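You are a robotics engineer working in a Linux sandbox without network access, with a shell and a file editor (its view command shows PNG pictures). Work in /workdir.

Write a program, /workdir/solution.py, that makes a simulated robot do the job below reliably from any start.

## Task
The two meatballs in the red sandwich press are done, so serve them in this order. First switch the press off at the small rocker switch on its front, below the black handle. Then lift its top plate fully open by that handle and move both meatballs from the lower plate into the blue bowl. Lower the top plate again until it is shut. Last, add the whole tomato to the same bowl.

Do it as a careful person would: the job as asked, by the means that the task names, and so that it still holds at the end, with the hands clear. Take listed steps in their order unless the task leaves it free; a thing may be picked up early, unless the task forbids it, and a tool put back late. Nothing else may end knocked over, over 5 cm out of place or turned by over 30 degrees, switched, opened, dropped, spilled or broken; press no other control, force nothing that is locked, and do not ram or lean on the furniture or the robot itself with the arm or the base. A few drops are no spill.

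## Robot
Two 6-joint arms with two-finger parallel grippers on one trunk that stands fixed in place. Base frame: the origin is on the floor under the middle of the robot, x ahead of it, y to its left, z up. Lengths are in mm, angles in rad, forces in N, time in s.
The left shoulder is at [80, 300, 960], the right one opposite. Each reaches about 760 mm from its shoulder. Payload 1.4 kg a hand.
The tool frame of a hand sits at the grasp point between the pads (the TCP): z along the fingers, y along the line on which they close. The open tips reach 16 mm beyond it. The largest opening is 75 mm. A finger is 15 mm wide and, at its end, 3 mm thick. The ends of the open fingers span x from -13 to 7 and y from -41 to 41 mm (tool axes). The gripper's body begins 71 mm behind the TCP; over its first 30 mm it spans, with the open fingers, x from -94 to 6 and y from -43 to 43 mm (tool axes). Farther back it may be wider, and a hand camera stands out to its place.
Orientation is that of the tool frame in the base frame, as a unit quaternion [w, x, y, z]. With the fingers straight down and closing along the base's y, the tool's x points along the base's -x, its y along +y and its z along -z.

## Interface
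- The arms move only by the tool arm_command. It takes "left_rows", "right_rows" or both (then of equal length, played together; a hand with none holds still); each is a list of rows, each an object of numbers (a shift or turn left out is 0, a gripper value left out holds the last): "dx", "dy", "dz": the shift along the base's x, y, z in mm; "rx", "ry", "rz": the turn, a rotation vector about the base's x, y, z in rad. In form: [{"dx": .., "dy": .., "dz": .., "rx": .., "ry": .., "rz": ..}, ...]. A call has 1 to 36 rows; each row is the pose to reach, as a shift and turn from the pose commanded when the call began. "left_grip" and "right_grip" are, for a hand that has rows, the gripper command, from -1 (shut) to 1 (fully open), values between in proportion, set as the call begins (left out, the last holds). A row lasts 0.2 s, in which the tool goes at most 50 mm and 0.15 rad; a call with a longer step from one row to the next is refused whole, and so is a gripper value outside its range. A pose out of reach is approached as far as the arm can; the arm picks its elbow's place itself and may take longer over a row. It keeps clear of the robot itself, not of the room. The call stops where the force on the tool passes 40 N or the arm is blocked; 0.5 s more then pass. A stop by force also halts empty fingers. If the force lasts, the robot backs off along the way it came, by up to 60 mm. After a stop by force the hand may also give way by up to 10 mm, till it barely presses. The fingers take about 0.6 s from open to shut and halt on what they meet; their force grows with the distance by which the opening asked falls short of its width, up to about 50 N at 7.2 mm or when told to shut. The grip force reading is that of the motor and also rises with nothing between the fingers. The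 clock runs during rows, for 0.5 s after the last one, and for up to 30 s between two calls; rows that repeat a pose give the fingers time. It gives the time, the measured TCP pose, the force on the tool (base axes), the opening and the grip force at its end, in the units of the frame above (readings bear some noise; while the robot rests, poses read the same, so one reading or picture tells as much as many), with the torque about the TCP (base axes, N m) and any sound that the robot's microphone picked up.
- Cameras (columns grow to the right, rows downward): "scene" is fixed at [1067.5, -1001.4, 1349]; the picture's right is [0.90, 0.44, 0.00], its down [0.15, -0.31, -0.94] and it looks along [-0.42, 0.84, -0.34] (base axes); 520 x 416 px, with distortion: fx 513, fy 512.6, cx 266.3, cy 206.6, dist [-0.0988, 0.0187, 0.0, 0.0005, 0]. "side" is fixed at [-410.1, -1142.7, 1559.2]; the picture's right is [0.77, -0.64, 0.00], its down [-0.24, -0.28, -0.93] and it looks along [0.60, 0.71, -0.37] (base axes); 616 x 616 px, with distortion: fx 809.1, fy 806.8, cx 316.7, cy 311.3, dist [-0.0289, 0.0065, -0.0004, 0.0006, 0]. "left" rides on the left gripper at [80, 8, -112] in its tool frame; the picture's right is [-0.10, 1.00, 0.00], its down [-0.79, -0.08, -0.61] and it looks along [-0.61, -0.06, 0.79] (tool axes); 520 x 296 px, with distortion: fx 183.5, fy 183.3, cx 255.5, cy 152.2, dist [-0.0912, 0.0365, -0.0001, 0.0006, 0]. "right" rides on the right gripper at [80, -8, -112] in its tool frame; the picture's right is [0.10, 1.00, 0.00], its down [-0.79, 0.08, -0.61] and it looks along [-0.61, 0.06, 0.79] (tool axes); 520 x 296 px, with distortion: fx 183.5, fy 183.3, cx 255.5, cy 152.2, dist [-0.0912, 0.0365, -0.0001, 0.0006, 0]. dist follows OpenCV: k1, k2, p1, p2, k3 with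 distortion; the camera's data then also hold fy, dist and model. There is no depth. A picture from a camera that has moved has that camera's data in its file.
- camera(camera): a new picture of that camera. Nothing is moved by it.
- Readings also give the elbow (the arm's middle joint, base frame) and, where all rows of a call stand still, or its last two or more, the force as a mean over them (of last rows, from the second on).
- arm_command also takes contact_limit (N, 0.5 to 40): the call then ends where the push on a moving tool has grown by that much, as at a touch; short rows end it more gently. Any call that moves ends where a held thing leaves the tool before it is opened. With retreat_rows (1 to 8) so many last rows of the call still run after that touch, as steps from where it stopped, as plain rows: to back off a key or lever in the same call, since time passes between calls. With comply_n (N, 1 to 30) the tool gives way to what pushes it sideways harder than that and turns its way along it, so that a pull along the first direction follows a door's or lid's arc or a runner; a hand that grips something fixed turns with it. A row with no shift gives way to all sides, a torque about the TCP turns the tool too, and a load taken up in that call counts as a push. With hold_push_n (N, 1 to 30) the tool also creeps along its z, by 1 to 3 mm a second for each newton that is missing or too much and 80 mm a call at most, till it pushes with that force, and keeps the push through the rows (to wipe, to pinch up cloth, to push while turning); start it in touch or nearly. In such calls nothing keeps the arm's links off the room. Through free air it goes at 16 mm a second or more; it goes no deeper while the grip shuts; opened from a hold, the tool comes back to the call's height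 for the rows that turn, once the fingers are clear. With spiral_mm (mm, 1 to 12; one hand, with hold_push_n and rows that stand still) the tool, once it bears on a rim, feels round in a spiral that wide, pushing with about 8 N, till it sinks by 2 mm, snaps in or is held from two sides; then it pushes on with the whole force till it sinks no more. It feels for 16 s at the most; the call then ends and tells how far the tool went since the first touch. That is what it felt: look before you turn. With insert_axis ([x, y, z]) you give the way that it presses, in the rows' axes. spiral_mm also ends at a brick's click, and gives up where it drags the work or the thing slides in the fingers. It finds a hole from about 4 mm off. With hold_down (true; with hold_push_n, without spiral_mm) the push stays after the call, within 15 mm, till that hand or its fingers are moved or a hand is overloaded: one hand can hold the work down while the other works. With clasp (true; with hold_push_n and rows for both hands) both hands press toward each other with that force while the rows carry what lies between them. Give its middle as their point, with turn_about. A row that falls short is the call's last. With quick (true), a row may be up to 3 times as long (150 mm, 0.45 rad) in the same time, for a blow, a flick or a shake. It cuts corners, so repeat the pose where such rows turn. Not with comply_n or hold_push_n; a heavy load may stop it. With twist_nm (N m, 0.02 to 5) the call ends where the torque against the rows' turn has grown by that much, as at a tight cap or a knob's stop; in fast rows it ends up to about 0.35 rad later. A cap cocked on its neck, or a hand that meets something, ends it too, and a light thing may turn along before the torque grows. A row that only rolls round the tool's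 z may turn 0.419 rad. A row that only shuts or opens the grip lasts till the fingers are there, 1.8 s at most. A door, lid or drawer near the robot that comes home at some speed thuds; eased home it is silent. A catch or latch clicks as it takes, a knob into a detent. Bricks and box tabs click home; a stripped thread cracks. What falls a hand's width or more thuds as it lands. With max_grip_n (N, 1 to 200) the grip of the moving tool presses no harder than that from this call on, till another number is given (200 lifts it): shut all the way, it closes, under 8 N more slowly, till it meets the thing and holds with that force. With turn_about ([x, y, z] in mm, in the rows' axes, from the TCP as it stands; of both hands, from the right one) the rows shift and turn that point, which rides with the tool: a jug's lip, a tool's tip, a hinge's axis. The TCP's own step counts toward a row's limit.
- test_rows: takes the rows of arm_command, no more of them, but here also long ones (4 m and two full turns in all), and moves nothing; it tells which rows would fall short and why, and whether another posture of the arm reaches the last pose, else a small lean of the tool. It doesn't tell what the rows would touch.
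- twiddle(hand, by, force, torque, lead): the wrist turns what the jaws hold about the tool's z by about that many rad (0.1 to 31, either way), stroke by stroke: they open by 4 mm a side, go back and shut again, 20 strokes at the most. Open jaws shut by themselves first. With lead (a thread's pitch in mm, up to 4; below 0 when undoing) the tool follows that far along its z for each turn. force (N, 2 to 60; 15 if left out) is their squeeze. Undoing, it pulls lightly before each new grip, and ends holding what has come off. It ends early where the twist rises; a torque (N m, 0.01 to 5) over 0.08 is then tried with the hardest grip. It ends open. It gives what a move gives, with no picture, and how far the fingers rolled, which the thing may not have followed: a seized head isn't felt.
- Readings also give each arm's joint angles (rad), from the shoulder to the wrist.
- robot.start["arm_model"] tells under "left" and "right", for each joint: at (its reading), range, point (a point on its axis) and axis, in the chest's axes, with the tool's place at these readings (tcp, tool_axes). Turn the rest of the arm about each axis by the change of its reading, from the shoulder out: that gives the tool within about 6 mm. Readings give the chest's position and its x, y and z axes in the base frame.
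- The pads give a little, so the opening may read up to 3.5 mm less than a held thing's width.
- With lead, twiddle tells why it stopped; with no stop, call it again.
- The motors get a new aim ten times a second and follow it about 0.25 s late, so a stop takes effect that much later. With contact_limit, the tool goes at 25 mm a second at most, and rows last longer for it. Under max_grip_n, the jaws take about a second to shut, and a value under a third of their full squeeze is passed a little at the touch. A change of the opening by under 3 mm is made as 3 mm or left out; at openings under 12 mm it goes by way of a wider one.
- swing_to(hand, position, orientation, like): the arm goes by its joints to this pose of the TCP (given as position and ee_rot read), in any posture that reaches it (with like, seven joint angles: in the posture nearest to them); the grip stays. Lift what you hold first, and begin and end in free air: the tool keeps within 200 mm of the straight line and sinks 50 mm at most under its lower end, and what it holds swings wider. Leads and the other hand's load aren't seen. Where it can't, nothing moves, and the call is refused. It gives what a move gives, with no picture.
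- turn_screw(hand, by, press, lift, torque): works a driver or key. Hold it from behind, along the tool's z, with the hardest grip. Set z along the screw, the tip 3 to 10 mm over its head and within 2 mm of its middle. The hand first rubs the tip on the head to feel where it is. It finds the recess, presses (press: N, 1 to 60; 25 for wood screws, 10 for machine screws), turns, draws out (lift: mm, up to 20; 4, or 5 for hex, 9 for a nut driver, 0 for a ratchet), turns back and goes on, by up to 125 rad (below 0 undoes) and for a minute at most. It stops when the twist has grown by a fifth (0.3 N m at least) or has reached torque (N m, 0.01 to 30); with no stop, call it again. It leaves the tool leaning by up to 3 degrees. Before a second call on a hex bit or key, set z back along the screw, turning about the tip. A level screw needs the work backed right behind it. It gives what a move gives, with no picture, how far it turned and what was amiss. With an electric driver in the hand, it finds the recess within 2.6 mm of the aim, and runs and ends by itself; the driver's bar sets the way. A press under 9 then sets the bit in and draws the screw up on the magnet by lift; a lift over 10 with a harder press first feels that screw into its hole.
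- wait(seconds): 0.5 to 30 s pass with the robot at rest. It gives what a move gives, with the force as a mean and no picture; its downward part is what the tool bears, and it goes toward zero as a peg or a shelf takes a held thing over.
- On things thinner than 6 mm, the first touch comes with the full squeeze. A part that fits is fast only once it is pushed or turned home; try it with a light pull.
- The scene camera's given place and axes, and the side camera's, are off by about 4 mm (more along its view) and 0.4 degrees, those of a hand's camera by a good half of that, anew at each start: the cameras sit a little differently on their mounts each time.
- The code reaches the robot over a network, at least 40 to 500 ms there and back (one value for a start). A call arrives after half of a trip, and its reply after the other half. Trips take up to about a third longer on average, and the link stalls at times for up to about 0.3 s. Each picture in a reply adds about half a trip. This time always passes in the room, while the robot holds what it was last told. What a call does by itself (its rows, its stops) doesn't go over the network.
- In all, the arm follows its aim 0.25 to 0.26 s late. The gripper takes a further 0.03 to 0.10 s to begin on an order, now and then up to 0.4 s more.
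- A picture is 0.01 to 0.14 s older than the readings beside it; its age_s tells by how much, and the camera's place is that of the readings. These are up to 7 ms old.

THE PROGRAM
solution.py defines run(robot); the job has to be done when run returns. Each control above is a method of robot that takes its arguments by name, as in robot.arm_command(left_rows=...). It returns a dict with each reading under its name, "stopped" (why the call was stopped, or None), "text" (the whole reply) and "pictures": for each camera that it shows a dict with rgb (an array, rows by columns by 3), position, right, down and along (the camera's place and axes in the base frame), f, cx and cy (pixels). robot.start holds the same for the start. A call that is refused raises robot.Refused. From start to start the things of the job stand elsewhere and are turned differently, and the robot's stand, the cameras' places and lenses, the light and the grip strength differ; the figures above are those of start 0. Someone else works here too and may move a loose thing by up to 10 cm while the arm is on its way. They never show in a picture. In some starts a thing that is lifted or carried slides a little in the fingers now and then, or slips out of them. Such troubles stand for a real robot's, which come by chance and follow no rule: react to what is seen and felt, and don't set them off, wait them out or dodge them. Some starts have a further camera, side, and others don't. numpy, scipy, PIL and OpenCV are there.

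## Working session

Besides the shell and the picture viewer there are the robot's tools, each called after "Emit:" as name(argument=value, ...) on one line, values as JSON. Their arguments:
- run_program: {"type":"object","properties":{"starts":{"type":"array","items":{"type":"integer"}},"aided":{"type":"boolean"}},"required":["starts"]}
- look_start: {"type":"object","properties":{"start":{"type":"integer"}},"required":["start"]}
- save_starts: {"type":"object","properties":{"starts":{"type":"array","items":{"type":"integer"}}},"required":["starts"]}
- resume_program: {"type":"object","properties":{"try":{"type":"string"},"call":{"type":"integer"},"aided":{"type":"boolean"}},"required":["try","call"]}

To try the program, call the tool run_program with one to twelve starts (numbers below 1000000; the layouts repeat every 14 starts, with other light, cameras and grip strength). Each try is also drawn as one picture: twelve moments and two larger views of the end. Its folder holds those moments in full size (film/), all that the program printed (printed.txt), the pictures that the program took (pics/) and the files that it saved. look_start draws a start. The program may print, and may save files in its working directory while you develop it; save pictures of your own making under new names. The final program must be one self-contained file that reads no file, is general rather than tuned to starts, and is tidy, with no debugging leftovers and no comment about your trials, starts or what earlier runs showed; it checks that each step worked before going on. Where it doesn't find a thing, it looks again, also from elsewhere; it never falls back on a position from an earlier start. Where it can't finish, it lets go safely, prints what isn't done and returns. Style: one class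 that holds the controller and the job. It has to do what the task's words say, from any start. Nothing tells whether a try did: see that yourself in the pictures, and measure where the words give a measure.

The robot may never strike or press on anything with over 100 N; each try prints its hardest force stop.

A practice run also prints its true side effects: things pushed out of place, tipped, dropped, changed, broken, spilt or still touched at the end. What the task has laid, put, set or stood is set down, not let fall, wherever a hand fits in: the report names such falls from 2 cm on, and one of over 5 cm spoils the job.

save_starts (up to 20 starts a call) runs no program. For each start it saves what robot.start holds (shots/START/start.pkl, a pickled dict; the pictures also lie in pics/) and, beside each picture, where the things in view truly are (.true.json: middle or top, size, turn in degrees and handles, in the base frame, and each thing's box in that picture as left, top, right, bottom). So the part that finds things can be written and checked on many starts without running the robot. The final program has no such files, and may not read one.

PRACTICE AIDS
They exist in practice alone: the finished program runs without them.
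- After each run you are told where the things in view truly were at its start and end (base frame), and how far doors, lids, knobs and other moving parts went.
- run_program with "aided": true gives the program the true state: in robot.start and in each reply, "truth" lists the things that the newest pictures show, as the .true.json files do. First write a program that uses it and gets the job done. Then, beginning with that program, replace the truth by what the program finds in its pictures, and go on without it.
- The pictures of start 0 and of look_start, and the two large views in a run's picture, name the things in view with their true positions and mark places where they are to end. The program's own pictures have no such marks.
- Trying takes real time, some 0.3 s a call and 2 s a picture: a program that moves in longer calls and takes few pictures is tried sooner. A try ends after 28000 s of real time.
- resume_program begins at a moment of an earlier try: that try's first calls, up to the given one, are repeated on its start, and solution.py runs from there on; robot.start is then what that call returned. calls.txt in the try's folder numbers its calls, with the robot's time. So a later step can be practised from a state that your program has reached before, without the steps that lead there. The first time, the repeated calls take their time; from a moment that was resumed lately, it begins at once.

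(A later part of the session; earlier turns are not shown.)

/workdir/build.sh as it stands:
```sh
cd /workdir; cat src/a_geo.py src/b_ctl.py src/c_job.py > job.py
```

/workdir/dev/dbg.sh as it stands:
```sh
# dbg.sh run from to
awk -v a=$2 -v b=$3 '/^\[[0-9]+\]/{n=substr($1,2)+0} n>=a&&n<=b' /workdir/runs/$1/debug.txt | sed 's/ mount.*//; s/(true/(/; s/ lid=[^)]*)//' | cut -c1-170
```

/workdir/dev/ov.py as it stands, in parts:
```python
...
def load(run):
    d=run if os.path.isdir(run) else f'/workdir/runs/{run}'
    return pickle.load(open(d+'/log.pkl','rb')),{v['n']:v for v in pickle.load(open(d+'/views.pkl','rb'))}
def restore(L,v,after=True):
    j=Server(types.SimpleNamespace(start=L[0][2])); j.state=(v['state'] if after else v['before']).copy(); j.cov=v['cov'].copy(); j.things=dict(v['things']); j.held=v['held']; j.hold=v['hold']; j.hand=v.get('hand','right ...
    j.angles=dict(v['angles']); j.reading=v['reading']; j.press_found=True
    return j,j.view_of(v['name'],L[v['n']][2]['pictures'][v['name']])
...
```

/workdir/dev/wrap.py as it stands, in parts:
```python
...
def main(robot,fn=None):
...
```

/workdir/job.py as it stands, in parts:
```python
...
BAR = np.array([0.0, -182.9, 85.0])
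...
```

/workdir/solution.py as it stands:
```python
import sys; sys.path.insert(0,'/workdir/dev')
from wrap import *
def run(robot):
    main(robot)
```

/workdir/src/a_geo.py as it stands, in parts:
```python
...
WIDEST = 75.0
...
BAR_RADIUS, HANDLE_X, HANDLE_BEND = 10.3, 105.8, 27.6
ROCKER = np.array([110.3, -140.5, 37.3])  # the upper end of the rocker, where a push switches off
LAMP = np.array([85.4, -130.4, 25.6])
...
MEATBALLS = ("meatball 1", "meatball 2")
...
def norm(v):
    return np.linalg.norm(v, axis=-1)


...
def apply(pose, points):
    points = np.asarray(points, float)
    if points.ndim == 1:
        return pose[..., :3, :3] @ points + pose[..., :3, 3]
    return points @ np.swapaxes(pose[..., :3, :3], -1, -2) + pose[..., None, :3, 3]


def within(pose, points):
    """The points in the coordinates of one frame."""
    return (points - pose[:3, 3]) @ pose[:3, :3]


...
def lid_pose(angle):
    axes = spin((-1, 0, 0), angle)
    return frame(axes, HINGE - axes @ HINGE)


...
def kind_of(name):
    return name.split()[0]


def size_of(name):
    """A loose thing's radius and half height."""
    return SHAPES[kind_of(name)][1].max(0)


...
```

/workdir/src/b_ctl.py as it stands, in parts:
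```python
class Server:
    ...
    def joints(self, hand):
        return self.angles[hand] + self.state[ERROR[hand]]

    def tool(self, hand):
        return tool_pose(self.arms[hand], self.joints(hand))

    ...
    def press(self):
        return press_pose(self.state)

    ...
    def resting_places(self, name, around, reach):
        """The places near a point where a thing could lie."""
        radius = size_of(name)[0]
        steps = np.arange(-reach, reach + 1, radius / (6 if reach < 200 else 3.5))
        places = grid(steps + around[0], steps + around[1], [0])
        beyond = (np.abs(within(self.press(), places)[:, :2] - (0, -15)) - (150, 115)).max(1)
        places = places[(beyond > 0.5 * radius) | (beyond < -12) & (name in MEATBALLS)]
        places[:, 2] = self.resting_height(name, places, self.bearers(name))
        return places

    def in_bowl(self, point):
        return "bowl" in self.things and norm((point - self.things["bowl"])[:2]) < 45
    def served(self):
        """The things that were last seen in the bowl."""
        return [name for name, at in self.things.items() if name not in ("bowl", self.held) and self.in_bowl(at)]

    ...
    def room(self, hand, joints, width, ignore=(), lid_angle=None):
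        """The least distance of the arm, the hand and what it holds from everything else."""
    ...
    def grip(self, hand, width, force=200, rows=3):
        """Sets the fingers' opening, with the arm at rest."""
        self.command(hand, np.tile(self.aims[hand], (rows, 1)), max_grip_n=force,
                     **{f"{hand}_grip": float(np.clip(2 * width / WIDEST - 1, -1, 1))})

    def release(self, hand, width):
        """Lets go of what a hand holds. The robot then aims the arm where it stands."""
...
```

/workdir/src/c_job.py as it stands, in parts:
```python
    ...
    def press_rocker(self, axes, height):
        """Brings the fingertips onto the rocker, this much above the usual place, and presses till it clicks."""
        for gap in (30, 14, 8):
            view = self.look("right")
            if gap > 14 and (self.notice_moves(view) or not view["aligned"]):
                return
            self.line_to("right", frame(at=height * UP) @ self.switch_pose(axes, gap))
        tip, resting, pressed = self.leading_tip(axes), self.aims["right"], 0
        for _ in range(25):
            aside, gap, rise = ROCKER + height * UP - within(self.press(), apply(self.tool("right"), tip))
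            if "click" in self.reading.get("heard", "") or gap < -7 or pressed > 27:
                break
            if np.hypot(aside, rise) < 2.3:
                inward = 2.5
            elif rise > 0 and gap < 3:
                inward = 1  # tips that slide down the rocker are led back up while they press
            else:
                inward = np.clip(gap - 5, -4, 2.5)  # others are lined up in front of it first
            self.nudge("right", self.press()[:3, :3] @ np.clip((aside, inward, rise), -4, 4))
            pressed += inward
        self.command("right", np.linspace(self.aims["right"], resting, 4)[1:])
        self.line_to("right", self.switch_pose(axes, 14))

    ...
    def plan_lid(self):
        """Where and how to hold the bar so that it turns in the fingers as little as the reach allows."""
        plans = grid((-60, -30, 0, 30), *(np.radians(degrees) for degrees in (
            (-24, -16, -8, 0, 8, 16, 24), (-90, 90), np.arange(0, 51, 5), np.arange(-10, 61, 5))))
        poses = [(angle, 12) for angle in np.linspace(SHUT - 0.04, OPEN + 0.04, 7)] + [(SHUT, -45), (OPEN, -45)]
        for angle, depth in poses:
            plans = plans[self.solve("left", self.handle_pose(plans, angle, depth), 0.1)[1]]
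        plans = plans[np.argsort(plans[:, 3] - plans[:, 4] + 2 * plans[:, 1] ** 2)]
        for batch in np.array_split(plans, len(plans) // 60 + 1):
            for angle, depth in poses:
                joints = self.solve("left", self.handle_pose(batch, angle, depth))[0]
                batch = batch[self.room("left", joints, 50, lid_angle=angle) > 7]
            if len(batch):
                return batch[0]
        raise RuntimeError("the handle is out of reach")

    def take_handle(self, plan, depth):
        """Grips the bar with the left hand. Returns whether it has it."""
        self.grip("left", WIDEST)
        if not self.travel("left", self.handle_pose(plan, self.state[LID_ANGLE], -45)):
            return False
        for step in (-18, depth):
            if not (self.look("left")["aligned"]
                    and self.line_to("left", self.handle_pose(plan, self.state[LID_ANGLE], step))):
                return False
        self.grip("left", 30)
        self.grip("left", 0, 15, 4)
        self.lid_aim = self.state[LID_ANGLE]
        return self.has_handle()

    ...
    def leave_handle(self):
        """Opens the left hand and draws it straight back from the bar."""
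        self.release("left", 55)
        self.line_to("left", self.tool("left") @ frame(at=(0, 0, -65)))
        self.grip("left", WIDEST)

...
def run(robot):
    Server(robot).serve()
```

```bash
cd /workdir; sh dev/dbg.sh 024_start23 84 96; echo ...; sh dev/dbg.sh 024_start23 138 158; echo ...;  sh dev/dbg.sh 024_start30 134 147
```

```text
[84] t=138.2 right n=10 p=[ 715.3 -147.9  847.4] F=[-9.7 -3.   1.4] w=31.8 f=2.6 
[85] look right [(72, 0.77)] tool@press [272.  -83.5 104.2] jump [-1.7  2.6  3.2] [0.4 0.  0.5]
    held [-1.7 -0.   2.9] -> [-1.9 -0.   3.1] (np.int64(18), np.float64(0.8181818181818182))
    confirm bowl right @press [304.3 -59.9  26.9] err [ 1.9  1.6 -1.1] r-0.1 29 1.00
[86] t=140.5 right n=5 p=[ 737.2 -159.2  815.1] F=[-15.1  -4.2   1.7] w=31.8 f=2.1 
[87] look right [(48, 0.77)] tool@press [293.4 -71.3  72.3] jump [0.8 0.4 1.5] [ 0.1  0.  -0. ]
    held [-1.9 -0.   3.1] -> [-2.1  0.   3. ] (np.int64(12), np.float64(0.5))
    confirm bowl right @press [306.8 -58.2  25.9] err [ 4.4  3.3 -2.1] r-0.3 22 0.76
[88] t=143.1 right n=7 p=[ 749.7 -156.3  811.8] F=[-12.   -2.3   2.4] w=31.8 f=1.7 
[89] t=144.8 right n=0 p=[ 749.7 -156.1  812. ] F=[-9.7 -1.7  2.7] w=31.8 f=2.2 
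[90] look right [(48, 0.76)] tool@press [298.  -59.7  69.1] jump [ 0.2 -0.1  0.9] [0.  0.1 0. ]
    held [-2.1  0.   3. ] -> [-2.1  0.   3. ] (np.int64(11), np.float64(0.6470588235294118))
    confirm bowl right @press [307.9 -58.2  26.5] err [ 5.5  3.4 -1.5] r+0.0 22 0.76
[91] t=147.4 right n=7 p=[ 752.8 -155.5  793.7] F=[-9.8 -1.4  2. ] w=31.8 f=2.9 
[92] t=149.2 right n=0 p=[ 752.9 -155.7  793.8] F=[-8.1 -2.3  0.9] w=31.8 f=2.1 
[93] look right [(47, 0.76)] tool@press [298.9 -56.8  50.8] jump [-0.5  0.4  1.3] [0.1 0.1 0.1]
    held [-2.1  0.   3. ] -> [-2.1  0.   3. ] (np.int64(0), np.float64(0.0))
    confirm bowl right @press [306.4 -58.7  28.1] err [4.  2.8 0.1] r+0.1 25 0.89
[94] t=151.1 right n=3 p=[ 753.  -155.8  793.9] F=[-6.2 -0.4  2.2] w=41.6 f=0.1 
[95] t=154.3 right n=12 p=[ 716.1 -161.7  842.2] F=[ 2.2  0.  -0.9] w=41.6 f=0.2 
[96] t=155.8 right n=3 p=[ 716.  -161.2  843. ] F=[ 5.8  0.2 -2.4] w=74.5 f=0.0 
...
[138] t=230.6 right n=3 p=[ 717.3 -178.   850.5] F=[ 5.7  1.9 -1.2] w=74.9 f=0.1 
[139] t=234.0 right n=13 p=[ 640.6 -165.2  961. ] F=[11.   3.5  0.3] w=74.9 f=0.1 
[140] look right [(119, 0.99)] tool@press [ 243.  -158.2  213.1] jump [-1.3  0.4 -0. ] [ 0.3  0.1 -0. ]
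    confirm bowl right @press [303.4 -60.2  26.1] err [ 1.6  2.2 -1.9] r-0.1 33 1.00
    spot meatball 1 right @press [303.5 -41.3  22.3] err [4.1 3.6 1.3] r+1.2 39 0.81
    spot meatball 2 right @press [ 287.9 -101.    66.7] err [ -1.3 -24.2  45.7] r-1.1 27 0.96
[141] t=239.0 right n=19 p=[ 348.1 -413.1 1003. ] F=[ 3.1 -0.1  1.2] w=74.9 f=0.1 
[142] t=243.1 left n=16 p=[ 486.4  233.7 1179.8] F=[-5.8  3.2 -7.1] w=74.9 f=0.0 
[143] look left [(296, 0.95)] tool@press [-176.1  -57.   444.7] jump [ 2.4 -1.1  2.9] [ 0.5 -0.7 -0.2]
[144] t=244.9 left n=3 p=[ 486.6  233.3 1180.7] F=[-1.7  1.8 -3.5] w=74.9 f=0.0 
[145] t=247.7 left n=10 p=[ 703.7  271.4 1098.7] F=[-3.6  0.5  1.2] w=74.9 f=0.1 
[146] look left [(113, 0.77)] tool@press [-82.1 143.3 363.3] jump [-1.8  0.7 -5.5] [-0.3  0.6 -0.2]
[147] t=249.7 left n=4 p=[ 729.2  281.  1088.3] F=[-7.4  0.4  0.5] w=74.9 f=0.0 
[148] look left [(40, 0.32), (50, 0.37), (98, 0.72)] tool@press [-73.8 152.5 359.5] jump [  0.8 -17.6   6.5] [-0.4  0.9  1.7]
[149] t=252.8 left n=8 p=[ 761.9  295.8 1106.4] F=[-15.9   1.3  -1.5] w=74.9 f=0.1 
[150] t=254.3 left n=3 p=[ 762.2  298.5 1103.5] F=[-3.7  0.   0.6] w=30.1 f=0.1 
[151] t=257.0 left n=4 p=[ 763.   298.5 1100.4] F=[-13.9   1.3   0. ] w=21.0 f=14.4 
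[152] t=260.4 left n=13 p=[ 658.5  222.6 1102.7] F=[ 9.6 -2.1  1.5] w=20.3 f=10.4 
[153] look scene [(302, 0.95)] cpu 0.1
[154] t=264.3 left n=14 p=[ 540.5  138.9 1022.5] F=[-3.9  1.7  0.9] w=19.2 f=11.2 
[155] look scene [(274, 0.94)] cpu 0.2
[156] t=268.3 left n=14 p=[473.4  90.8 875.5] F=[ 1.1  3.  -0.5] w=18.9 f=10.6 
[157] look scene [(227, 0.96)] cpu 0.1
[158] t=271.4 left n=10 p=[467.4  86.4 832.7] F=[ 1.3  4.  -1.2] w=18.9 f=10.6 
...
[134] t=214.1 right n=12 p=[ 656.3 -154.8  844.9] F=[ 0.4  0.6 -0.5] w=30.4 f=3.8 
[135] look right [(74, 0.68)] tool@press [339.6 -78.6  95.3] jump [-2.7  0.4  0.4] [-0.1  0.4  0. ]
    held [-0.8  0.   6.3] -> [-1.3 -0.   6.2] (np.int64(21), np.float64(1.0))
    confirm bowl right @press [353.2 -44.8  23.7] err [ 0.3  2.1 -4.3] r-0.1 27 1.00
[136] t=216.2 right n=5 p=[ 669.2 -152.6  812. ] F=[-4.4 -0.7 -0.1] w=30.4 f=3.5 
[137] look right [(64, 0.71)] tool@press [344.8 -67.2  63.2] jump [0.4 0.7 1.8] [ 0.1 -0.1 -0.1]
    held [-1.3 -0.   6.2] -> [-1.3 -0.   6.2] (np.int64(11), np.float64(1.0))
    confirm bowl right @press [353.3 -45.4  24.6] err [ 0.4  1.5 -3.4] r-0.0 28 1.00
[138] t=217.8 right n=3 p=[ 676.8 -151.4  801.1] F=[-9.6 -0.9  1.3] w=30.4 f=3.4 
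[139] look right [(59, 0.73)] tool@press [347.8 -60.3  52.3] jump [0.2 1.  2. ] [ 0.2 -0.  -0. ]
    held [-1.3 -0.   6.2] -> [-1.3 -0.   6.2] (np.int64(11), np.float64(1.0))
    confirm bowl right @press [354.3 -45.4  25.9] err [ 1.4  1.6 -2.1] r-0.1 14 0.50
[140] t=219.5 right n=4 p=[ 679.3 -151.2  794.6] F=[-15.3  -2.9   1.9] w=30.4 f=2.8 
[141] look right [(58, 0.79)] tool@press [349.4 -57.8  46.7] jump [0.2 0.7 2.1] [ 0.1 -0.1  0.1]
    held [-1.3 -0.   6.2] -> [-1.3 -0.   6.2] (np.int64(11), np.float64(1.0))
    confirm bowl right @press [356.5 -43.4  23.5] err [ 3.   2.7 -4.5] r-0.5 23 0.82
[142] t=221.1 right n=3 p=[ 682.5 -150.7  794.8] F=[-17.6  -2.    2.8] w=30.4 f=3.7 
[143] t=222.7 right n=0 p=[ 683.2 -150.8  795.2] F=[-9.3 -2.1  2.9] w=30.4 f=3.2 
[144] look right [(60, 0.83)] tool@press [351.2 -54.6  47.3] jump [-0.1  0.9  1.6] [ 0.1 -0.1  0.3]
    held [-1.3 -0.   6.2] -> [-1.3 -0.   6.2] (np.int64(11), np.float64(1.0))
    confirm bowl right @press [358.2 -41.   23.3] err [ 3.5  3.4 -4.7] r-0.5 22 0.79
[145] t=224.3 right n=3 p=[ 686.1 -150.8  795.5] F=[-4.3 -0.6  2. ] w=30.4 f=3.1 
[146] t=225.8 right n=3 p=[ 687.4 -150.7  792.6] F=[-8.4 -1.5  1. ] w=40.2 f=0.1 
[147] t=228.4 right n=10 p=[ 658.7 -159.8  843.1] F=[7.7 2.4 0.4] w=40.2 f=0.1 
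```

```bash
cd /workdir/dev; python ov.py 024_start23 2 1 146 148; cd ..; python - <<'E'
import pickle,numpy as np
L=pickle.load(open('/workdir/runs/024_start23/log.pkl','rb'))
for i in range(143,153):
    o=L[i][2]
    print(i,L[i][0],[(t['name'],t['centre'],t.get('tilt'),t.get('now')) for t in o.get('truth',[]) if t['name'] in('sandwich press','sandwich press plate')])
E
```

```text
143 camera [('sandwich press plate', [763.0, 214.0, 946.0], None, 100.0), ('sandwich press', [630.0, 121.0, 774.0], 0, None)]
144 arm_command [('sandwich press plate', [763.0, 214.0, 946.0], None, 100.0), ('sandwich press', [630.0, 121.0, 774.0], 0, None)]
145 arm_command [('sandwich press plate', [763.0, 214.0, 946.0], None, 100.0), ('sandwich press', [630.0, 121.0, 774.0], 0, None)]
146 camera [('sandwich press plate', [763.0, 214.0, 946.0], None, 100.0), ('sandwich press', [630.0, 121.0, 774.0], 0, None)]
147 arm_command [('sandwich press plate', [774.0, 222.0, 940.0], None, 100.0), ('sandwich press', [631.0, 122.0, 778.0], 4, None)]
148 camera [('sandwich press plate', [774.0, 222.0, 940.0], None, 100.0), ('sandwich press', [631.0, 122.0, 778.0], 4, None)]
149 arm_command [('sandwich press plate', [766.0, 216.0, 944.0], None, 100.0), ('sandwich press', [630.0, 121.0, 775.0], 1, None)]
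150 arm_command [('sandwich press plate', [763.0, 214.0, 946.0], None, 100.0), ('sandwich press', [630.0, 121.0, 774.0], 0, None)]
151 arm_command [('sandwich press plate', [763.0, 214.0, 946.0], None, 100.0), ('sandwich press', [630.0, 121.0, 774.0], 0, None)]
152 arm_command [('sandwich press plate', [714.0, 180.0, 953.0], None, 75.7), ('sandwich press', [630.0, 121.0, 774.0], 0, None)]
```

View /workdir/v/ov.png

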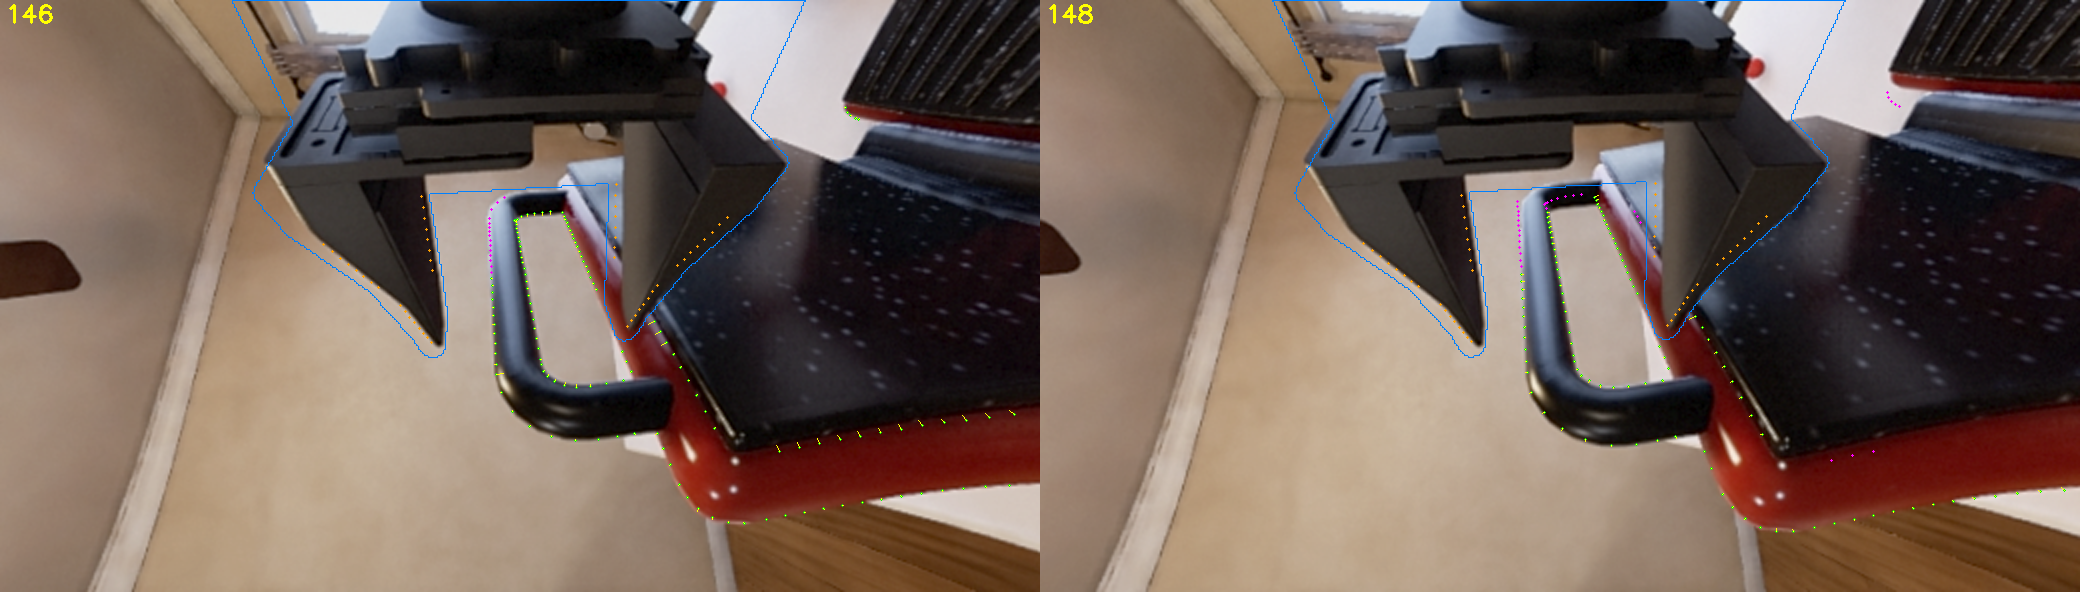

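```bash
cd /workdir/dev; cat > t7.py <<'E'
from ov import *
import glob
L,V=load('024_start23')
for i in (145,147,149):
    print(i,np.round(list(L[i][1]['left_rows'][-1].values()),2), np.degrees(L[i][2]['left_joint angles']).round(1))
for d in sorted(glob.glob('/workdir/runs/024*')+glob.glob('/workdir/runs/017*')):
    L,V=load(d); s=os.path.basename(d)
    for n,v in V.items():
        if v['name']=='left' and v['state'][4]>1.5:
            j,_=restore(L,v); T=np.linalg.inv(j.press())@j.tool('left'); bar=apply(lid_pose(v['state'][4]),BAR); b=within(T,bar)
            if norm(b[1:])<70:
                tips=apply(T,[(0,40,16),(0,-40,16)]); low=tips[tips[:,2].argmin()]
                s+=f" | {n} lid {np.degrees(v['state'][4]):.0f} p{np.degrees(np.arcsin(-T[2,2])):.0f} bar {b[1:].round()} tip@lid {(within(lid_pose(v['state'][4]),low)-BAR)[1:].round()} room {j.room('left',j.joints('left'),75):.0f}"
    print(s)
E
python t7.py
```

```text
145 [218.99  41.62 -88.14   0.5   -0.44  -0.05] [ 14.1  41.4   0.   69.8 -13.9 123.5 -86.9]
147 [27.94  7.34 -0.52 -0.01 -0.01 -0.  ] [ 12.6  48.8   0.   58.5  -8.6 123.1 -86.8]
149 [32.63 19.41 -1.17 -0.   -0.03 -0.04] [  9.9  56.4   0.   44.5  -7.8 117.8 -87.8]
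017_start0 | 174 lid 100 p5 bar [ 2. 56.] tip@lid [ 45. -26.] room 20 | 176 lid 100 p5 bar [ 2. 30.] tip@lid [42. -1.] room 13
017_start11 | 126 lid 101 p5 bar [ 6. 60.] tip@lid [ 47. -21.] room 17 | 128 lid 101 p5 bar [ 5. 31.] tip@lid [44.  8.] room 9
017_start14 | 125 lid 100 p5 bar [-5. 59.] tip@lid [ 39. -30.] room 27 | 127 lid 100 p5 bar [ 1. 26.] tip@lid [41.  4.] room 13
017_start15 | 126 lid 100 p5 bar [ 3. 64.] tip@lid [ 45. -23.] room 19 | 128 lid 100 p5 bar [ 2. 35.] tip@lid [42.  4.] room 11
017_start21 | 142 lid 101 p5 bar [ 7. 60.] tip@lid [ 47. -18.] room 12 | 144 lid 101 p5 bar [ 4. 38.] tip@lid [43.  0.] room 11
017_start23 | 170 lid 101 p6 bar [ 6. 62.] tip@lid [ 47. -22.] room 17 | 172 lid 101 p5 bar [ 0. 37.] tip@lid [40.  2.] room 14
017_start24 | 122 lid 101 p21 bar [ 6. 51.] tip@lid [ 40. -33.] room 28 | 124 lid 101 p19 bar [-2. 26.] tip@lid [38. -7.] room 19
017_start26 | 125 lid 100 p5 bar [ 3. 56.] tip@lid [ 45. -26.] room 20 | 127 lid 100 p5 bar [ 5. 26.] tip@lid [44.  3.] room 9
017_start27 | 139 lid 100 p10 bar [ 5. 65.] tip@lid [ 44. -29.] room 22 | 141 lid 100 p10 bar [ 3. 35.] tip@lid [43.  0.] room 11
017_start28 | 171 lid 100 p5 bar [ 0. 55.] tip@lid [ 43. -26.] room 21 | 173 lid 100 p5 bar [-1. 26.] tip@lid [39.  4.] room 14
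017_start6 | 127 lid 100 p15 bar [-0. 55.] tip@lid [ 38. -32.] room 29 | 129 lid 100 p14 bar [-1. 25.] tip@lid [40. -3.] room 16
017_start7 | 137 lid 100 p5 bar [ 1. 61.] tip@lid [ 42. -20.] room 14 | 139 lid 100 p5 bar [-1. 35.] tip@lid [39.  4.] room 15
024_start21 | 137 lid 101 p10 bar [ 2. 61.] tip@lid [ 40. -23.] room 16 | 139 lid 101 p10 bar [ 5. 33.] tip@lid [45.  2.] room 9
024_start23 | 146 lid 100 p5 bar [ 6. 64.] tip@lid [ 47. -23.] room 17 | 148 lid 100 p7 bar [12. 49.] tip@lid [ 50. -14.] room 13
024_start28 | 147 lid 100 p5 bar [-1. 60.] tip@lid [ 42. -31.] room 25 | 149 lid 100 p5 bar [ 3. 28.] tip@lid [43.  2.] room 11
024_start30 | 156 lid 100 p30 bar [-2. 53.] tip@lid [ 27. -38.] room 33 | 158 lid 100 p30 bar [ 3. 23.] tip@lid [ 41. -13.] room 19
024_start31 | 130 lid 101 p20 bar [ 8. 55.] tip@lid [ 41. -37.] room 28 | 132 lid 101 p20 bar [ 3. 25.] tip@lid [43. -7.] room 15
024_start33 | 145 lid 101 p21 bar [12. 52.] tip@lid [ 45. -35.] room 24 | 147 lid 101 p20 bar [ 2. 28.] tip@lid [40. -9.] room 18
024_start34 | 139 lid 101 p15 bar [-1. 57.] tip@lid [ 36. -33.] room 31 | 141 lid 101 p15 bar [-1. 26.] tip@lid [39. -3.] room 17
024_start35 | 132 lid 101 p5 bar [ 6. 64.] tip@lid [ 47. -23.] room 17 | 134 lid 101 p5 bar [ 7. 32.] tip@lid [46.  8.] room 7
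024_start36 | 127 lid 100 p10 bar [ 9. 66.] tip@lid [ 48. -31.] room 19 | 129 lid 100 p10 bar [ 6. 35.] tip@lid [45.  0.] room 9
024_start40 | 149 lid 100 p5 bar [ 4. 58.] tip@lid [ 47. -29.] room 19 | 151 lid 100 p5 bar [ 1. 25.] tip@lid [41.  5.] room 13
024_start41 | 162 lid 100 p5 bar [ 5. 65.] tip@lid [ 47. -24.] room 17 | 164 lid 100 p5 bar [ 5. 37.] tip@lid [45.  1.] room 10
024_start42 | 149 lid 101 p6 bar [ 4. 60.] tip@lid [ 47. -31.] room 20 | 151 lid 101 p5 bar [ 1. 27.] tip@lid [42.  3.] room 12
```

```bash
cd /workdir; cat > dev/ed.py <<'E'
A,B,C='/workdir/src/a_geo.py','/workdir/src/b_ctl.py','/workdir/src/c_job.py'
def sub(f,a,b):
    s=open(f).read(); assert s.count(a)==1,(a,s.count(a)); open(f,'w').write(s.replace(a,b))
E
cd dev; python - <<'E'
from ed import *
sub(A,'''ROCKER = np''','''BAR_OPENING = 54.0  # fingers this far apart pass between the bar and the lid
ROCKER = np''')
sub(C,'''joints, 50, lid_angle=angle) > 7]''','''joints, BAR_OPENING, lid_angle=angle) > 6]''')
sub(C,'''        self.grip("left", WIDEST)
        if not self.travel''','''        self.grip("left", BAR_OPENING)
        if not self.travel''')
sub(C,'''self.release("left", 55)''','''self.release("left", BAR_OPENING)''')
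sub(B,'''        places = places[(beyond > 0.5 * radius) | (beyond < -12) & (name in MEATBALLS)]
''','''        places = places[(beyond > 0.5 * radius) | (beyond < -12) & (name in MEATBALLS)]
        if name != "bowl" and "bowl" in self.things:
            out = norm((places - self.things["bowl"])[:, :2])
            places = places[(out < 30) | (out > 35 + radius)]  # nothing stays on the bowl's wall
''')
E
cd ..; sh build.sh; sh dev/dbg.sh 024_start41 76 112; sh dev/sw.sh 024_start30
```

```text
[76] t=118.0 right n=0 p=[594.5  17.1 827.7] F=[-5.9 -3.6  0.9] w=51.9 f=0.0 
[77] look right [(86, 0.9)] tool@press [ 68.4 -94.8  83. ] jump [ 0.   0.6 -0.2] [0.1 0.1 0.1]
    confirm meatball 2 right @press [ 69.3 -92.6  74.7] err [-0.4  1.3 -0.3] r+2.2 39 0.81
[78] t=119.5 right n=2 p=[594.   14.3 822. ] F=[-5.9 -3.5  1.4] w=51.9 f=0.1 
[79] t=121.1 right n=0 p=[593.9  14.6 822.2] F=[-1.7 -1.5  0.6] w=51.9 f=0.1 
[80] look right [(86, 0.9)] tool@press [ 69.3 -96.5  77.2] jump [-0.6  0.8 -0.8] [0.1 0.  0.2]
    confirm meatball 2 right @press [ 69.8 -93.1  74.4] err [ 0.1  0.9 -0.6] r+2.0 35 0.76
[81] t=125.0 right n=8 p=[593.   14.1 822.1] F=[-4.9 -3.5  0.2] w=31.5 f=3.2 
[82] t=127.2 right n=8 p=[570.9   1.2 877.7] F=[ 3.2  2.5 -1.3] w=31.5 f=3.6 
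[83] look right [(92, 0.88)] tool@press [  67.3 -122.4  132.5] jump [ 0.6  1.2 -0.9] [ 0.1 -0.1 -0.1]
    held [-1.2 -0.   4.3] -> [-1.1 -0.   4.2] (np.int64(23), np.float64(1.0))
   search merit -36.3 cpu 1.5
PLAN place z [ 86.7  11.7 -48.5] y [-13.5  99.1  -0.2] at [-5.9 -1.5 21.2] hold [-1.1 -0.   4.2]
[84] t=131.8 right n=10 p=[ 718.6 -157.2  858.8] F=[5.8 1.6 0. ] w=12.9 f=0.0 stopped in row 8 (right hand): the held thing left the tool; the commanded pose is now the m
[85] t=133.6 right n=6 p=[ 718.4 -157.4  858.3] F=[-4.2 -1.4 -0.3] w=0.0 f=0.0 
[86] t=135.3 right n=3 p=[ 718.5 -157.3  858.4] F=[-3.6 -0.4 -0.1] w=75.0 f=0.0 
[87] t=137.5 right n=8 p=[ 687.4 -163.6  916.2] F=[ 6.5  0.4 -0.2] w=75.0 f=0.1 
[88] t=138.7 right n=3 p=[ 687.4 -163.6  916.1] F=[6.  1.1 0.4] w=75.0 f=0.1 
[89] t=141.4 right n=10 p=[ 468.7  -47.  1037.8] F=[ 1.2  0.5 -0.6] w=75.0 f=0.1 
[90] look right [(137, 0.98)] tool@press [  47.3 -233.5  296. ] jump [-1.4 -0.4  1.7] [0.3 0.1 0.2]
    spot meatball 1 right @press [-26.8 -63.9  74.5] err [ 1.  -1.6 -0.5] r+3.5 48 1.00
    spot meatball 2 right 14799 nothing
[91] t=144.9 right n=12 p=[ 659.9 -213.3  972.3] F=[-7.8 -0.9  0.2] w=75.0 f=0.1 
[92] look right [(72, 1.0)] tool@press [ 289.8 -168.   232.9] jump [1.2 0.9 0.8] [0.2 0.1 0.1]
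    confirm bowl right @press [347.6 -63.8  27.3] err [ 0.9  0.7 -0.7] r+0.1 33 0.94
    spot meatball 2 right 1089 nothing
[93] t=147.5 right n=8 p=[ 500.4 -117.4 1029.1] F=[ 4.3  1.1 -0.5] w=75.0 f=0.2 
[94] look right [(202, 0.94)] tool@press [ 122.8 -244.   287.2] jump [ 4.   0.5 -0.8] [-0.2 -0.3 -0.1]
    spot meatball 2 right 14795 nothing
[95] look scene [(224, 0.95)] cpu 0.1
    spot meatball 2 scene @press [233.9 -87.6  15.5] err [ 3.9 -1.1 -0.5] r-0.2 48 1.00
[96] t=149.9 right n=5 p=[ 561.7 -171.2  958.9] F=[0.4 1.1 2.6] w=75.0 f=0.0 
[97] look right [(262, 0.91)] tool@press [ 198.9 -223.3  217. ] jump [-0.4  1.7  0. ] [0.1 0.3 0.3]
    confirm meatball 2 right @press [231.5 -87.3  15.5] err [ 1.5 -0.8 -0.5] r-0.6 46 0.96
   search merit 3.8 cpu 1.8
PLAN pick right meatball 2 z [ 66.8  17.9 -72.2] y [-25.9  96.6  -0. ]
[98] t=153.5 right n=3 p=[ 561.6 -171.4  958.7] F=[-0.7  1.   1.2] w=52.0 f=0.0 
[99] t=158.2 right n=20 p=[ 662.3 -122.3  834.4] F=[-7.6 -2.1  1.4] w=52.0 f=0.1 
[100] look right [(57, 0.59)] tool@press [ 223.7 -119.5   90. ] jump [ 4.6 -0.9 -1.3] [-0.   0.1 -0.2]
    confirm meatball 2 right @press [233.6 -88.3  15.4] err [ 3.6 -1.7 -0.6] r-0.2 48 1.00
[101] t=160.0 right n=4 p=[ 670.9 -117.4  796.6] F=[-8.8 -3.2  0.3] w=52.0 f=0.0 
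[102] look right [(34, 0.56)] tool@press [ 221.6 -109.2   51.7] jump [-3.5  1.2 -1. ] [-0.   0.1  0.3]
    confirm meatball 2 right @press [230.3 -88.2  15. ] err [ 0.3 -1.7 -1. ] r-0.4 46 0.96
[103] t=161.6 right n=3 p=[ 679.4 -115.3  775.3] F=[-2.5 -1.1  0.5] w=52.0 f=0.0 
[104] look right [(18, 0.38), (18, 0.38), (18, 0.37), (17, 0.35), (17, 0.35), (15, 0.28), (17, 0.35), (17, 0.35), (2, 0.05)] tool@press [ 225.4 -101.1   30.3] jump [ 0.8 
    confirm meatball 2 right @press [230.4 -88.8  15.1] err [ 0.4 -2.2 -0.9] r-0.1 48 1.00
[105] t=164.8 right n=4 p=[ 685.9 -115.1  762.5] F=[-8.2 -2.7  2.2] w=52.0 f=0.0 
[106] look right [(10, 0.26), (10, 0.26), (11, 0.29), (11, 0.29), (11, 0.29), (11, 0.29), (11, 0.29), (10, 0.26), (1, 0.02)] tool@press [228.3 -95.5  17.6] jump [0.3 0.7 
    confirm meatball 2 right @press [231.1 -89.7  15. ] err [ 1.1 -3.1 -1. ] r-0.1 48 1.00
[107] t=170.3 right n=8 p=[ 686.6 -114.3  762.6] F=[-7.2 -1.9  2.4] w=30.9 f=5.2 
[108] t=172.6 right n=8 p=[ 656.  -121.9  813.8] F=[ 5.5  2.1 -1.9] w=30.9 f=4.6 
[109] look right [(49, 0.49), (50, 0.51), (52, 0.53), (52, 0.53), (53, 0.53), (51, 0.52), (44, 0.47), (51, 0.5), (49, 0.49)] tool@press [ 220.1 -125.3   68.5] jump [ 3.4 
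    held [-2.8 -0.   6.3] -> [-2.8 -0.   6.5] (np.int64(22), np.float64(1.0))
   search merit -38.1 cpu 1.5
PLAN place z [ 87.5   9.5 -47.4] y [-10.8  99.4  -0. ] at [-1.7 -1.  22.8] hold [-2.8 -0.   6.5]
[110] t=178.0 right n=7 p=[ 739.9 -197.5  858.3] F=[-3.   0.3  1.5] w=30.9 f=4.5 
[111] look right [(105, 0.82)] tool@press [322.1 -95.  110.4] jump [-6.8  3.9 -1.7] [-0.1  0.3  1. ]
    held [-2.8 -0.   6.5] -> [-2.1  0.   7.2] (np.int64(23), np.float64(0.92))
    confirm bowl right @press [349.1 -62.2  27.2] err [ 2.4  2.3 -0.8] r-0.1 29 1.00
[112] t=180.4 right n=7 p=[ 759.1 -204.1  822. ] F=[-8.9 -0.7  2.3] w=30.9 f=4.7 
PLAN switch z [-43.4  69.3 -57.6] y [-75.1   7.5  65.7]
[ 6.9 -26.8 5.5] sw 7.0 |[ -0.2 -11.8 1.5] sw 7.0 |[ 0.2 -8.8 -0.4] sw 7.0 |[ 0.9 -5.9 0.3] sw 7.0 |[-0.9 -4.2 -1.3] sw 7.0 |[-0.1 -0.8 1.4] sw 7.0 |[0.3 1.1 0.3] sw 7.0 |[ 0.6 3.8 -0.8] sw 7.0 |[0.2 6.9 1.2] sw 6.9 |[-0.1 7.6 1.1] sw 1.7 |[-0.7 -8.3 -9.2] sw 7.0 |[ -1.1 -15.4 -1.8] sw 7.0 |
LAMP True sw 7.0
PLAN switch z [-44.4  68.3 -58. ] y [-75.2   6.7  65.5]
[ 7.4 -27.3 6. ] sw 7.0 |[ 0.9 -12.2 -1.9] sw 7.0 |[-0.2 -7.9 -1.4] sw 7.0 |[ 0.6 -4.3 0.7] sw 7.0 |[-0.9 -4. -2.9] sw 7.0 |[ 0.1 0.3 -0.1] sw 7.0 |[-0.9 0.5 -1.6] sw 7.0 |[-0.2 3.6 -0.7] sw 7.0 |[-0.2 4.1 -1.5] sw 6.2 |[-0.4 6.7 -0.1] sw -7.0 |[ -3.1 -11.9 -11.9] sw -7.0 |[ -0.5 -14.9 -0.8] sw -7.0 |
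LAMP False sw -7.0
```

```bash
cd /workdir/dev; python - <<'E'
from ed import *
sub(C,'gap < -7 or pressed > 27','gap < -9.5 or pressed > 30')
E
cd ..; sh build.sh; cd dev; cat > moves.py <<'E'
from ov import *
import glob
# moves.py run...: sudden moves of things that no hand holds
for pat in sys.argv[1:]:
  for d in sorted(glob.glob('/workdir/runs/'+pat+'*')):
    if not os.path.exists(d+'/log.pkl'): continue
    L=pickle.load(open(d+'/log.pkl','rb')); last={}; out=''
    for i,(n,k,o) in enumerate(L):
        for t in o.get('truth',[]):
            nm=t['name']; c=np.array(t['centre'])
            if nm in('blue rice bowl','sandwich press','tomato','strawberry'):
                if nm in last and norm((c-last[nm])[:2])>12 and abs(c[2]-last[nm][2])<3 and c[2]<780: out+=f' [{i}] {nm} {c-last[nm]}'
                last[nm]=c
    if out: print(os.path.basename(d),out)
E
python moves.py 0; ls /workdir/runs | wc -l
```

```text
008_start0  [80] blue rice bowl [-14.   2.   2.]
009_start10  [11] blue rice bowl [84. 28.  0.]
87
```

```bash
cd /workdir; cat > dev/stub_shift.py <<'E'
import sys; sys.path.insert(0,'/workdir/dev')
import wrap
from wrap import *
class Shifted(Dbg):
    """Falsifies the belief once before each plan, as if the thing had been moved since."""
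    done=None
    def shift(s,name,key):
        s.done=s.done or set()
        if key in s.done: return
        s.done.add(key); rng=np.random.default_rng(int(s.reading['clock']*10))
        for _ in range(500):
            a=rng.uniform(0,7); d=rng.uniform(20,100)*np.array([np.cos(a),np.sin(a),0]); p=s.things[name]+d
            x,y,_=within(s.press(),p); r=size_of(name)[0]
            if name in MEATBALLS: ok=abs(x)<110 and -100<y<-20
            else: ok=max(abs(x)-150,abs(y+35)-160)>r+10 and -260<p[1]<0 and p[0]>380
            ok=ok and norm((p-(80,-300,0))[:2])<690 and all(norm((p-q)[:2])>r+size_of(n)[0]+15 for n,q in s.things.items() if n not in(name,s.held,*s.served()))
            if ok:
                for c in (s.served() if name=='bowl' else ()): s.things[c]=s.things[c]+d
                s.things[name]=p; print('SHIFT',name,d); return
    def pick(s,name):
        s.shift(name,('pick',kind_of(name))); return super().pick(name)
    def deliver(s):
        s.shift('bowl',(kind_of(s.held),len(s.served()))); return super().deliver()
    def switch_off(s):
        s.shift('tomato','sw'); return super().switch_off()
wrap.Dbg=Shifted
def run(robot):
    main(robot)
E
cp dev/stub_shift.py solution.py
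```

```text
(no output)
```

Emit:
run_program(starts=[43,44,46,38,39,37], aided=true)

```text
start 43: the program ran to its end; ended at 493 s after 231 calls; force stops 0; side effects: meatball was let fall 3 cm into its place; picture: runs/025_start43/film.png
truly, at the start (base frame, mm): sandwich press switch middle [580.0, -48.0, 767.0], turned to 7.0 degrees (shut -7.0, open 7.0); sandwich press plate middle [614.0, 110.0, 854.0], turned to 8.6 degrees (shut 0.0, open 100.0); meatball middle [645.0, 6.0, 815.0], turned 73.0 degrees; blue rice bowl middle [779.0, -182.0, 768.0], turned -90.0 degrees; meatball middle [546.0, 136.0, 815.0], turned -87.0 degrees; tomato middle [526.0, -210.0, 766.0], turned -122.0 degrees; sandwich press middle [629.0, 121.0, 774.0], turned -55.0 degrees; sandwich press cord middle [757.0, 281.0, 775.0]
truly, at the end (base frame, mm): sandwich press switch middle [580.0, -48.0, 768.0], turned to -7.0 degrees (shut -7.0, open 7.0); sandwich press plate middle [611.0, 107.0, 833.0], turned to -0.0 degrees (shut 0.0, open 100.0); meatball middle [797.0, -184.0, 762.0], turned 50.0 degrees; blue rice bowl middle [779.0, -184.0, 768.0], turned -94.0 degrees; tomato middle [773.0, -198.0, 799.0], turned -135.0 degrees
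truly, parts that move: sandwich press switch turns from -7 (shut) to 7 (open) degrees: 7 at the start, -7 to 7 on the way, -7 at the end; sandwich press plate turns from 0 (shut) to 100 (open) degrees: 8.6 at the start, -0 to 100 on the way, -0 at the end
    spot tomato right @press [343.5 -67.9  61.9] err [-0.4 -2.9  2.9] r+0.7 35 1.00
[231] t=492.7 right n=23 p=[ 352.4 -412.   997.2] F=[ 5.8 -0.7  1.9] w=71.4 f=0.1 
The meatballs and the tomato are in the bowl; the press is off and shut.
 calls 232

start 44: the program ran to its end; ended at 407 s after 245 calls; force stops 0; side effects: none; picture: runs/025_start44/film.png
truly, at the start (base frame, mm): sandwich press switch middle [480.0, 2.0, 767.0], turned to 7.0 degrees (shut -7.0, open 7.0); sandwich press plate middle [514.0, 159.0, 850.0], turned to 7.0 degrees (shut 0.0, open 100.0); meatball middle [520.0, 29.0, 815.0], turned -64.0 degrees; blue rice bowl middle [693.0, -144.0, 768.0], turned 107.0 degrees; meatball middle [465.0, 103.0, 815.0], turned 24.0 degrees; tomato middle [404.0, -74.0, 766.0], turned -90.0 degrees; sandwich press middle [529.0, 171.0, 774.0], turned -55.0 degrees; sandwich press cord middle [657.0, 331.0, 775.0]
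truly, at the end (base frame, mm): sandwich press switch middle [480.0, 2.0, 768.0], turned to -7.0 degrees (shut -7.0, open 7.0); sandwich press plate middle [511.0, 157.0, 833.0], turned to -0.0 degrees (shut 0.0, open 100.0); meatball middle [679.0, -152.0, 761.0], turned -40.0 degrees; blue rice bowl middle [693.0, -144.0, 768.0], turned 107.0 degrees; tomato middle [704.0, -156.0, 799.0], turned -123.0 degrees; sandwich press middle [529.0, 171.0, 774.0], turned -55.0 degrees; sandwich press cord middle [657.0, 331.0, 775.0]
truly, parts that move: sandwich press switch turns from -7 (shut) to 7 (open) degrees: 7 at the start, -7 to 7 on the way, -7 at the end; sandwich press plate turns from 0 (shut) to 100 (open) degrees: 7 at the start, -0 to 100 on the way, -0 at the end
    spot tomato right @press [365.8 -48.   60.9] err [-2.4 -3.7  1.9] r+0.3 31 0.91
[245] t=407.1 right n=15 p=[ 349.  -407.1  988.4] F=[ 3.  -0.2  1.7] w=70.4 f=0.1 
The meatballs and the tomato are in the bowl; the press is off and shut.
 calls 246

start 46: the program ran to its end; ended at 430 s after 228 calls; force stops 0; side effects: none; picture: runs/025_start46/film.png
truly, at the start (base frame, mm): sandwich press switch middle [530.0, 2.0, 767.0], turned to 7.0 degrees (shut -7.0, open 7.0); sandwich press plate middle [564.0, 160.0, 851.0], turned to 7.4 degrees (shut 0.0, open 100.0); meatball middle [559.0, 64.0, 815.0], turned -28.0 degrees; blue rice bowl middle [588.0, -133.0, 768.0], turned 130.0 degrees; meatball middle [506.0, 136.0, 815.0], turned -168.0 degrees; tomato middle [366.0, -194.0, 766.0], turned 28.0 degrees; sandwich press middle [579.0, 171.0, 774.0], turned -55.0 degrees; sandwich press cord middle [707.0, 331.0, 775.0]; sandwich press plug middle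 [800.0, 350.0, 754.0], turned -90.0 degrees
truly, at the end (base frame, mm): sandwich press switch middle [530.0, 2.0, 768.0], turned to -7.0 degrees (shut -7.0, open 7.0); sandwich press plate middle [560.0, 157.0, 833.0], turned to -0.0 degrees (shut 0.0, open 100.0); blue rice bowl middle [668.0, -148.0, 768.0], turned 130.0 degrees; tomato middle [679.0, -161.0, 798.0], turned 28.0 degrees; sandwich press middle [579.0, 171.0, 774.0], turned -55.0 degrees; sandwich press cord middle [707.0, 331.0, 775.0]
truly, parts that move: sandwich press switch turns from -7 (shut) to 7 (open) degrees: 7 at the start, -7 to 7 on the way, -7 at the end; sandwich press plate turns from 0 (shut) to 100 (open) degrees: 7.4 at the start, -0 to 100 on the way, -0 at the end
    spot tomato right @press [ 328.1 -107.3   59.1] err [-1.2  1.2  1.1] r+0.1 32 1.00
[228] t=429.4 right n=16 p=[ 351.  -418.8  995.8] F=[ 1.  -1.4  0.3] w=70.8 f=0.1 
The meatballs and the tomato are in the bowl; the press is off and shut.
 calls 229

start 38: the program ran to its end; ended at 391 s after 237 calls; force stops 0; side effects: none; picture: runs/025_start38/film.png
truly, at the start (base frame, mm): sandwich press switch middle [530.0, 2.0, 767.0], turned to 7.0 degrees (shut -7.0, open 7.0); sandwich press plate middle [564.0, 159.0, 850.0], turned to 7.0 degrees (shut 0.0, open 100.0); meatball middle [542.0, 57.0, 815.0], turned -13.0 degrees; blue rice bowl middle [673.0, -156.0, 768.0], turned 155.0 degrees; meatball middle [493.0, 139.0, 815.0], turned 107.0 degrees; tomato middle [546.0, -168.0, 766.0], turned -169.0 degrees; sandwich press middle [579.0, 171.0, 774.0], turned -55.0 degrees; sandwich press cord middle [707.0, 331.0, 775.0]; sandwich press plug middle [800.0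, 350.0, 754.0], turned -90.0 degrees
truly, at the end (base frame, mm): sandwich press switch middle [530.0, 2.0, 768.0], turned to -7.0 degrees (shut -7.0, open 7.0); sandwich press plate middle [561.0, 157.0, 833.0], turned to -0.0 degrees (shut 0.0, open 100.0); blue rice bowl middle [674.0, -156.0, 768.0], turned 158.0 degrees; tomato middle [667.0, -171.0, 798.0], turned -161.0 degrees; sandwich press middle [580.0, 171.0, 774.0], turned -55.0 degrees; sandwich press cord middle [707.0, 331.0, 775.0]
truly, parts that move: sandwich press switch turns from -7 (shut) to 7 (open) degrees: 7 at the start, -7 to 7 on the way, -7 at the end; sandwich press plate turns from 0 (shut) to 100 (open) degrees: 7 at the start, -0 to 100 on the way, -0 at the end
    spot tomato right @press [ 329.  -124.7   61.2] err [-1.   0.2  3.2] r+0.0 27 1.00
[237] t=390.7 right n=26 p=[ 360.4 -406.8  995.6] F=[ 3.4 -1.   1.6] w=70.6 f=0.1 
The meatballs and the tomato are in the bowl; the press is off and shut.
 calls 238

start 39: the program ran to its end; ended at 396 s after 226 calls; force stops 0; side effects: none; picture: runs/025_start39/film.png
truly, at the start (base frame, mm): sandwich press switch middle [580.0, -48.0, 767.0], turned to 7.0 degrees (shut -7.0, open 7.0); sandwich press plate middle [614.0, 110.0, 853.0], turned to 8.4 degrees (shut 0.0, open 100.0); meatball middle [627.0, 2.0, 815.0], turned -92.0 degrees; blue rice bowl middle [670.0, -226.0, 768.0], turned -70.0 degrees; meatball middle [606.0, 57.0, 815.0], turned 29.0 degrees; tomato middle [486.0, -134.0, 766.0], turned 160.0 degrees; sandwich press middle [629.0, 121.0, 774.0], turned -55.0 degrees; sandwich press cord middle [757.0, 281.0, 775.0]
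truly, at the end (base frame, mm): sandwich press switch middle [580.0, -48.0, 768.0], turned to -7.0 degrees (shut -7.0, open 7.0); sandwich press plate middle [611.0, 107.0, 833.0], turned to -0.0 degrees (shut 0.0, open 100.0); meatball middle [653.0, -219.0, 761.0], turned -120.0 degrees; blue rice bowl middle [668.0, -227.0, 768.0], turned -69.0 degrees; meatball middle [671.0, -245.0, 762.0], turned -27.0 degrees; tomato middle [682.0, -219.0, 794.0], turned 121.0 degrees
truly, parts that move: sandwich press switch turns from -7 (shut) to 7 (open) degrees: 7 at the start, -7 to 7 on the way, -7 at the end; sandwich press plate turns from 0 (shut) to 100 (open) degrees: 8.4 at the start, -0 to 100 on the way, -0 at the end
    confirm tomato right @press [ 312.6 -156.    61.9] err [ 4.2 -3.6  7.9] r-0.1 28 0.90
[226] t=395.5 right n=22 p=[ 349.5 -411.1  996. ] F=[ 4.5 -0.5  1.6] w=72.8 f=0.0 
The meatballs and the tomato are in the bowl; the press is off and shut.
 calls 227

start 37: the program ran to its end; ended at 402 s after 241 calls; force stops 0; side effects: meatball was let fall 4 cm into its place; meatball was let fall 3 cm into its place; picture: runs/025_start37/film.png
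truly, at the start (base frame, mm): sandwich press switch middle [580.0, -48.0, 767.0], turned to 7.0 degrees (shut -7.0, open 7.0); sandwich press plate middle [614.0, 110.0, 853.0], turned to 8.5 degrees (shut 0.0, open 100.0); meatball middle [582.0, 94.0, 815.0], turned -128.0 degrees; blue rice bowl middle [752.0, -162.0, 768.0], turned 81.0 degrees; meatball middle [497.0, 152.0, 815.0], turned -90.0 degrees; tomato middle [581.0, -199.0, 766.0], turned 29.0 degrees; sandwich press middle [629.0, 121.0, 774.0], turned -55.0 degrees; sandwich press cord middle [757.0, 281.0, 775.0]
truly, at the end (base frame, mm): sandwich press switch middle [580.0, -48.0, 768.0], turned to -7.0 degrees (shut -7.0, open 7.0); sandwich press plate middle [611.0, 108.0, 833.0], turned to -0.0 degrees (shut 0.0, open 100.0); blue rice bowl middle [752.0, -162.0, 768.0], turned 81.0 degrees; tomato middle [755.0, -177.0, 801.0], turned 5.0 degrees
truly, parts that move: sandwich press switch turns from -7 (shut) to 7 (open) degrees: 7 at the start, -7 to 7 on the way, -7 at the end; sandwich press plate turns from 0 (shut) to 100 (open) degrees: 8.5 at the start, -0 to 100 on the way, -0 at the end
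    spot tomato right @press [317.9 -64.8  58.7] err [ 2.1  3.7 -2.3] r+0.7 37 1.00
[241] t=401.6 right n=23 p=[ 347.7 -416.1  998.2] F=[ 1.3  0.2 -0.8] w=71.1 f=0.1 
The meatballs and the tomato are in the bowl; the press is off and shut.
 calls 242
```

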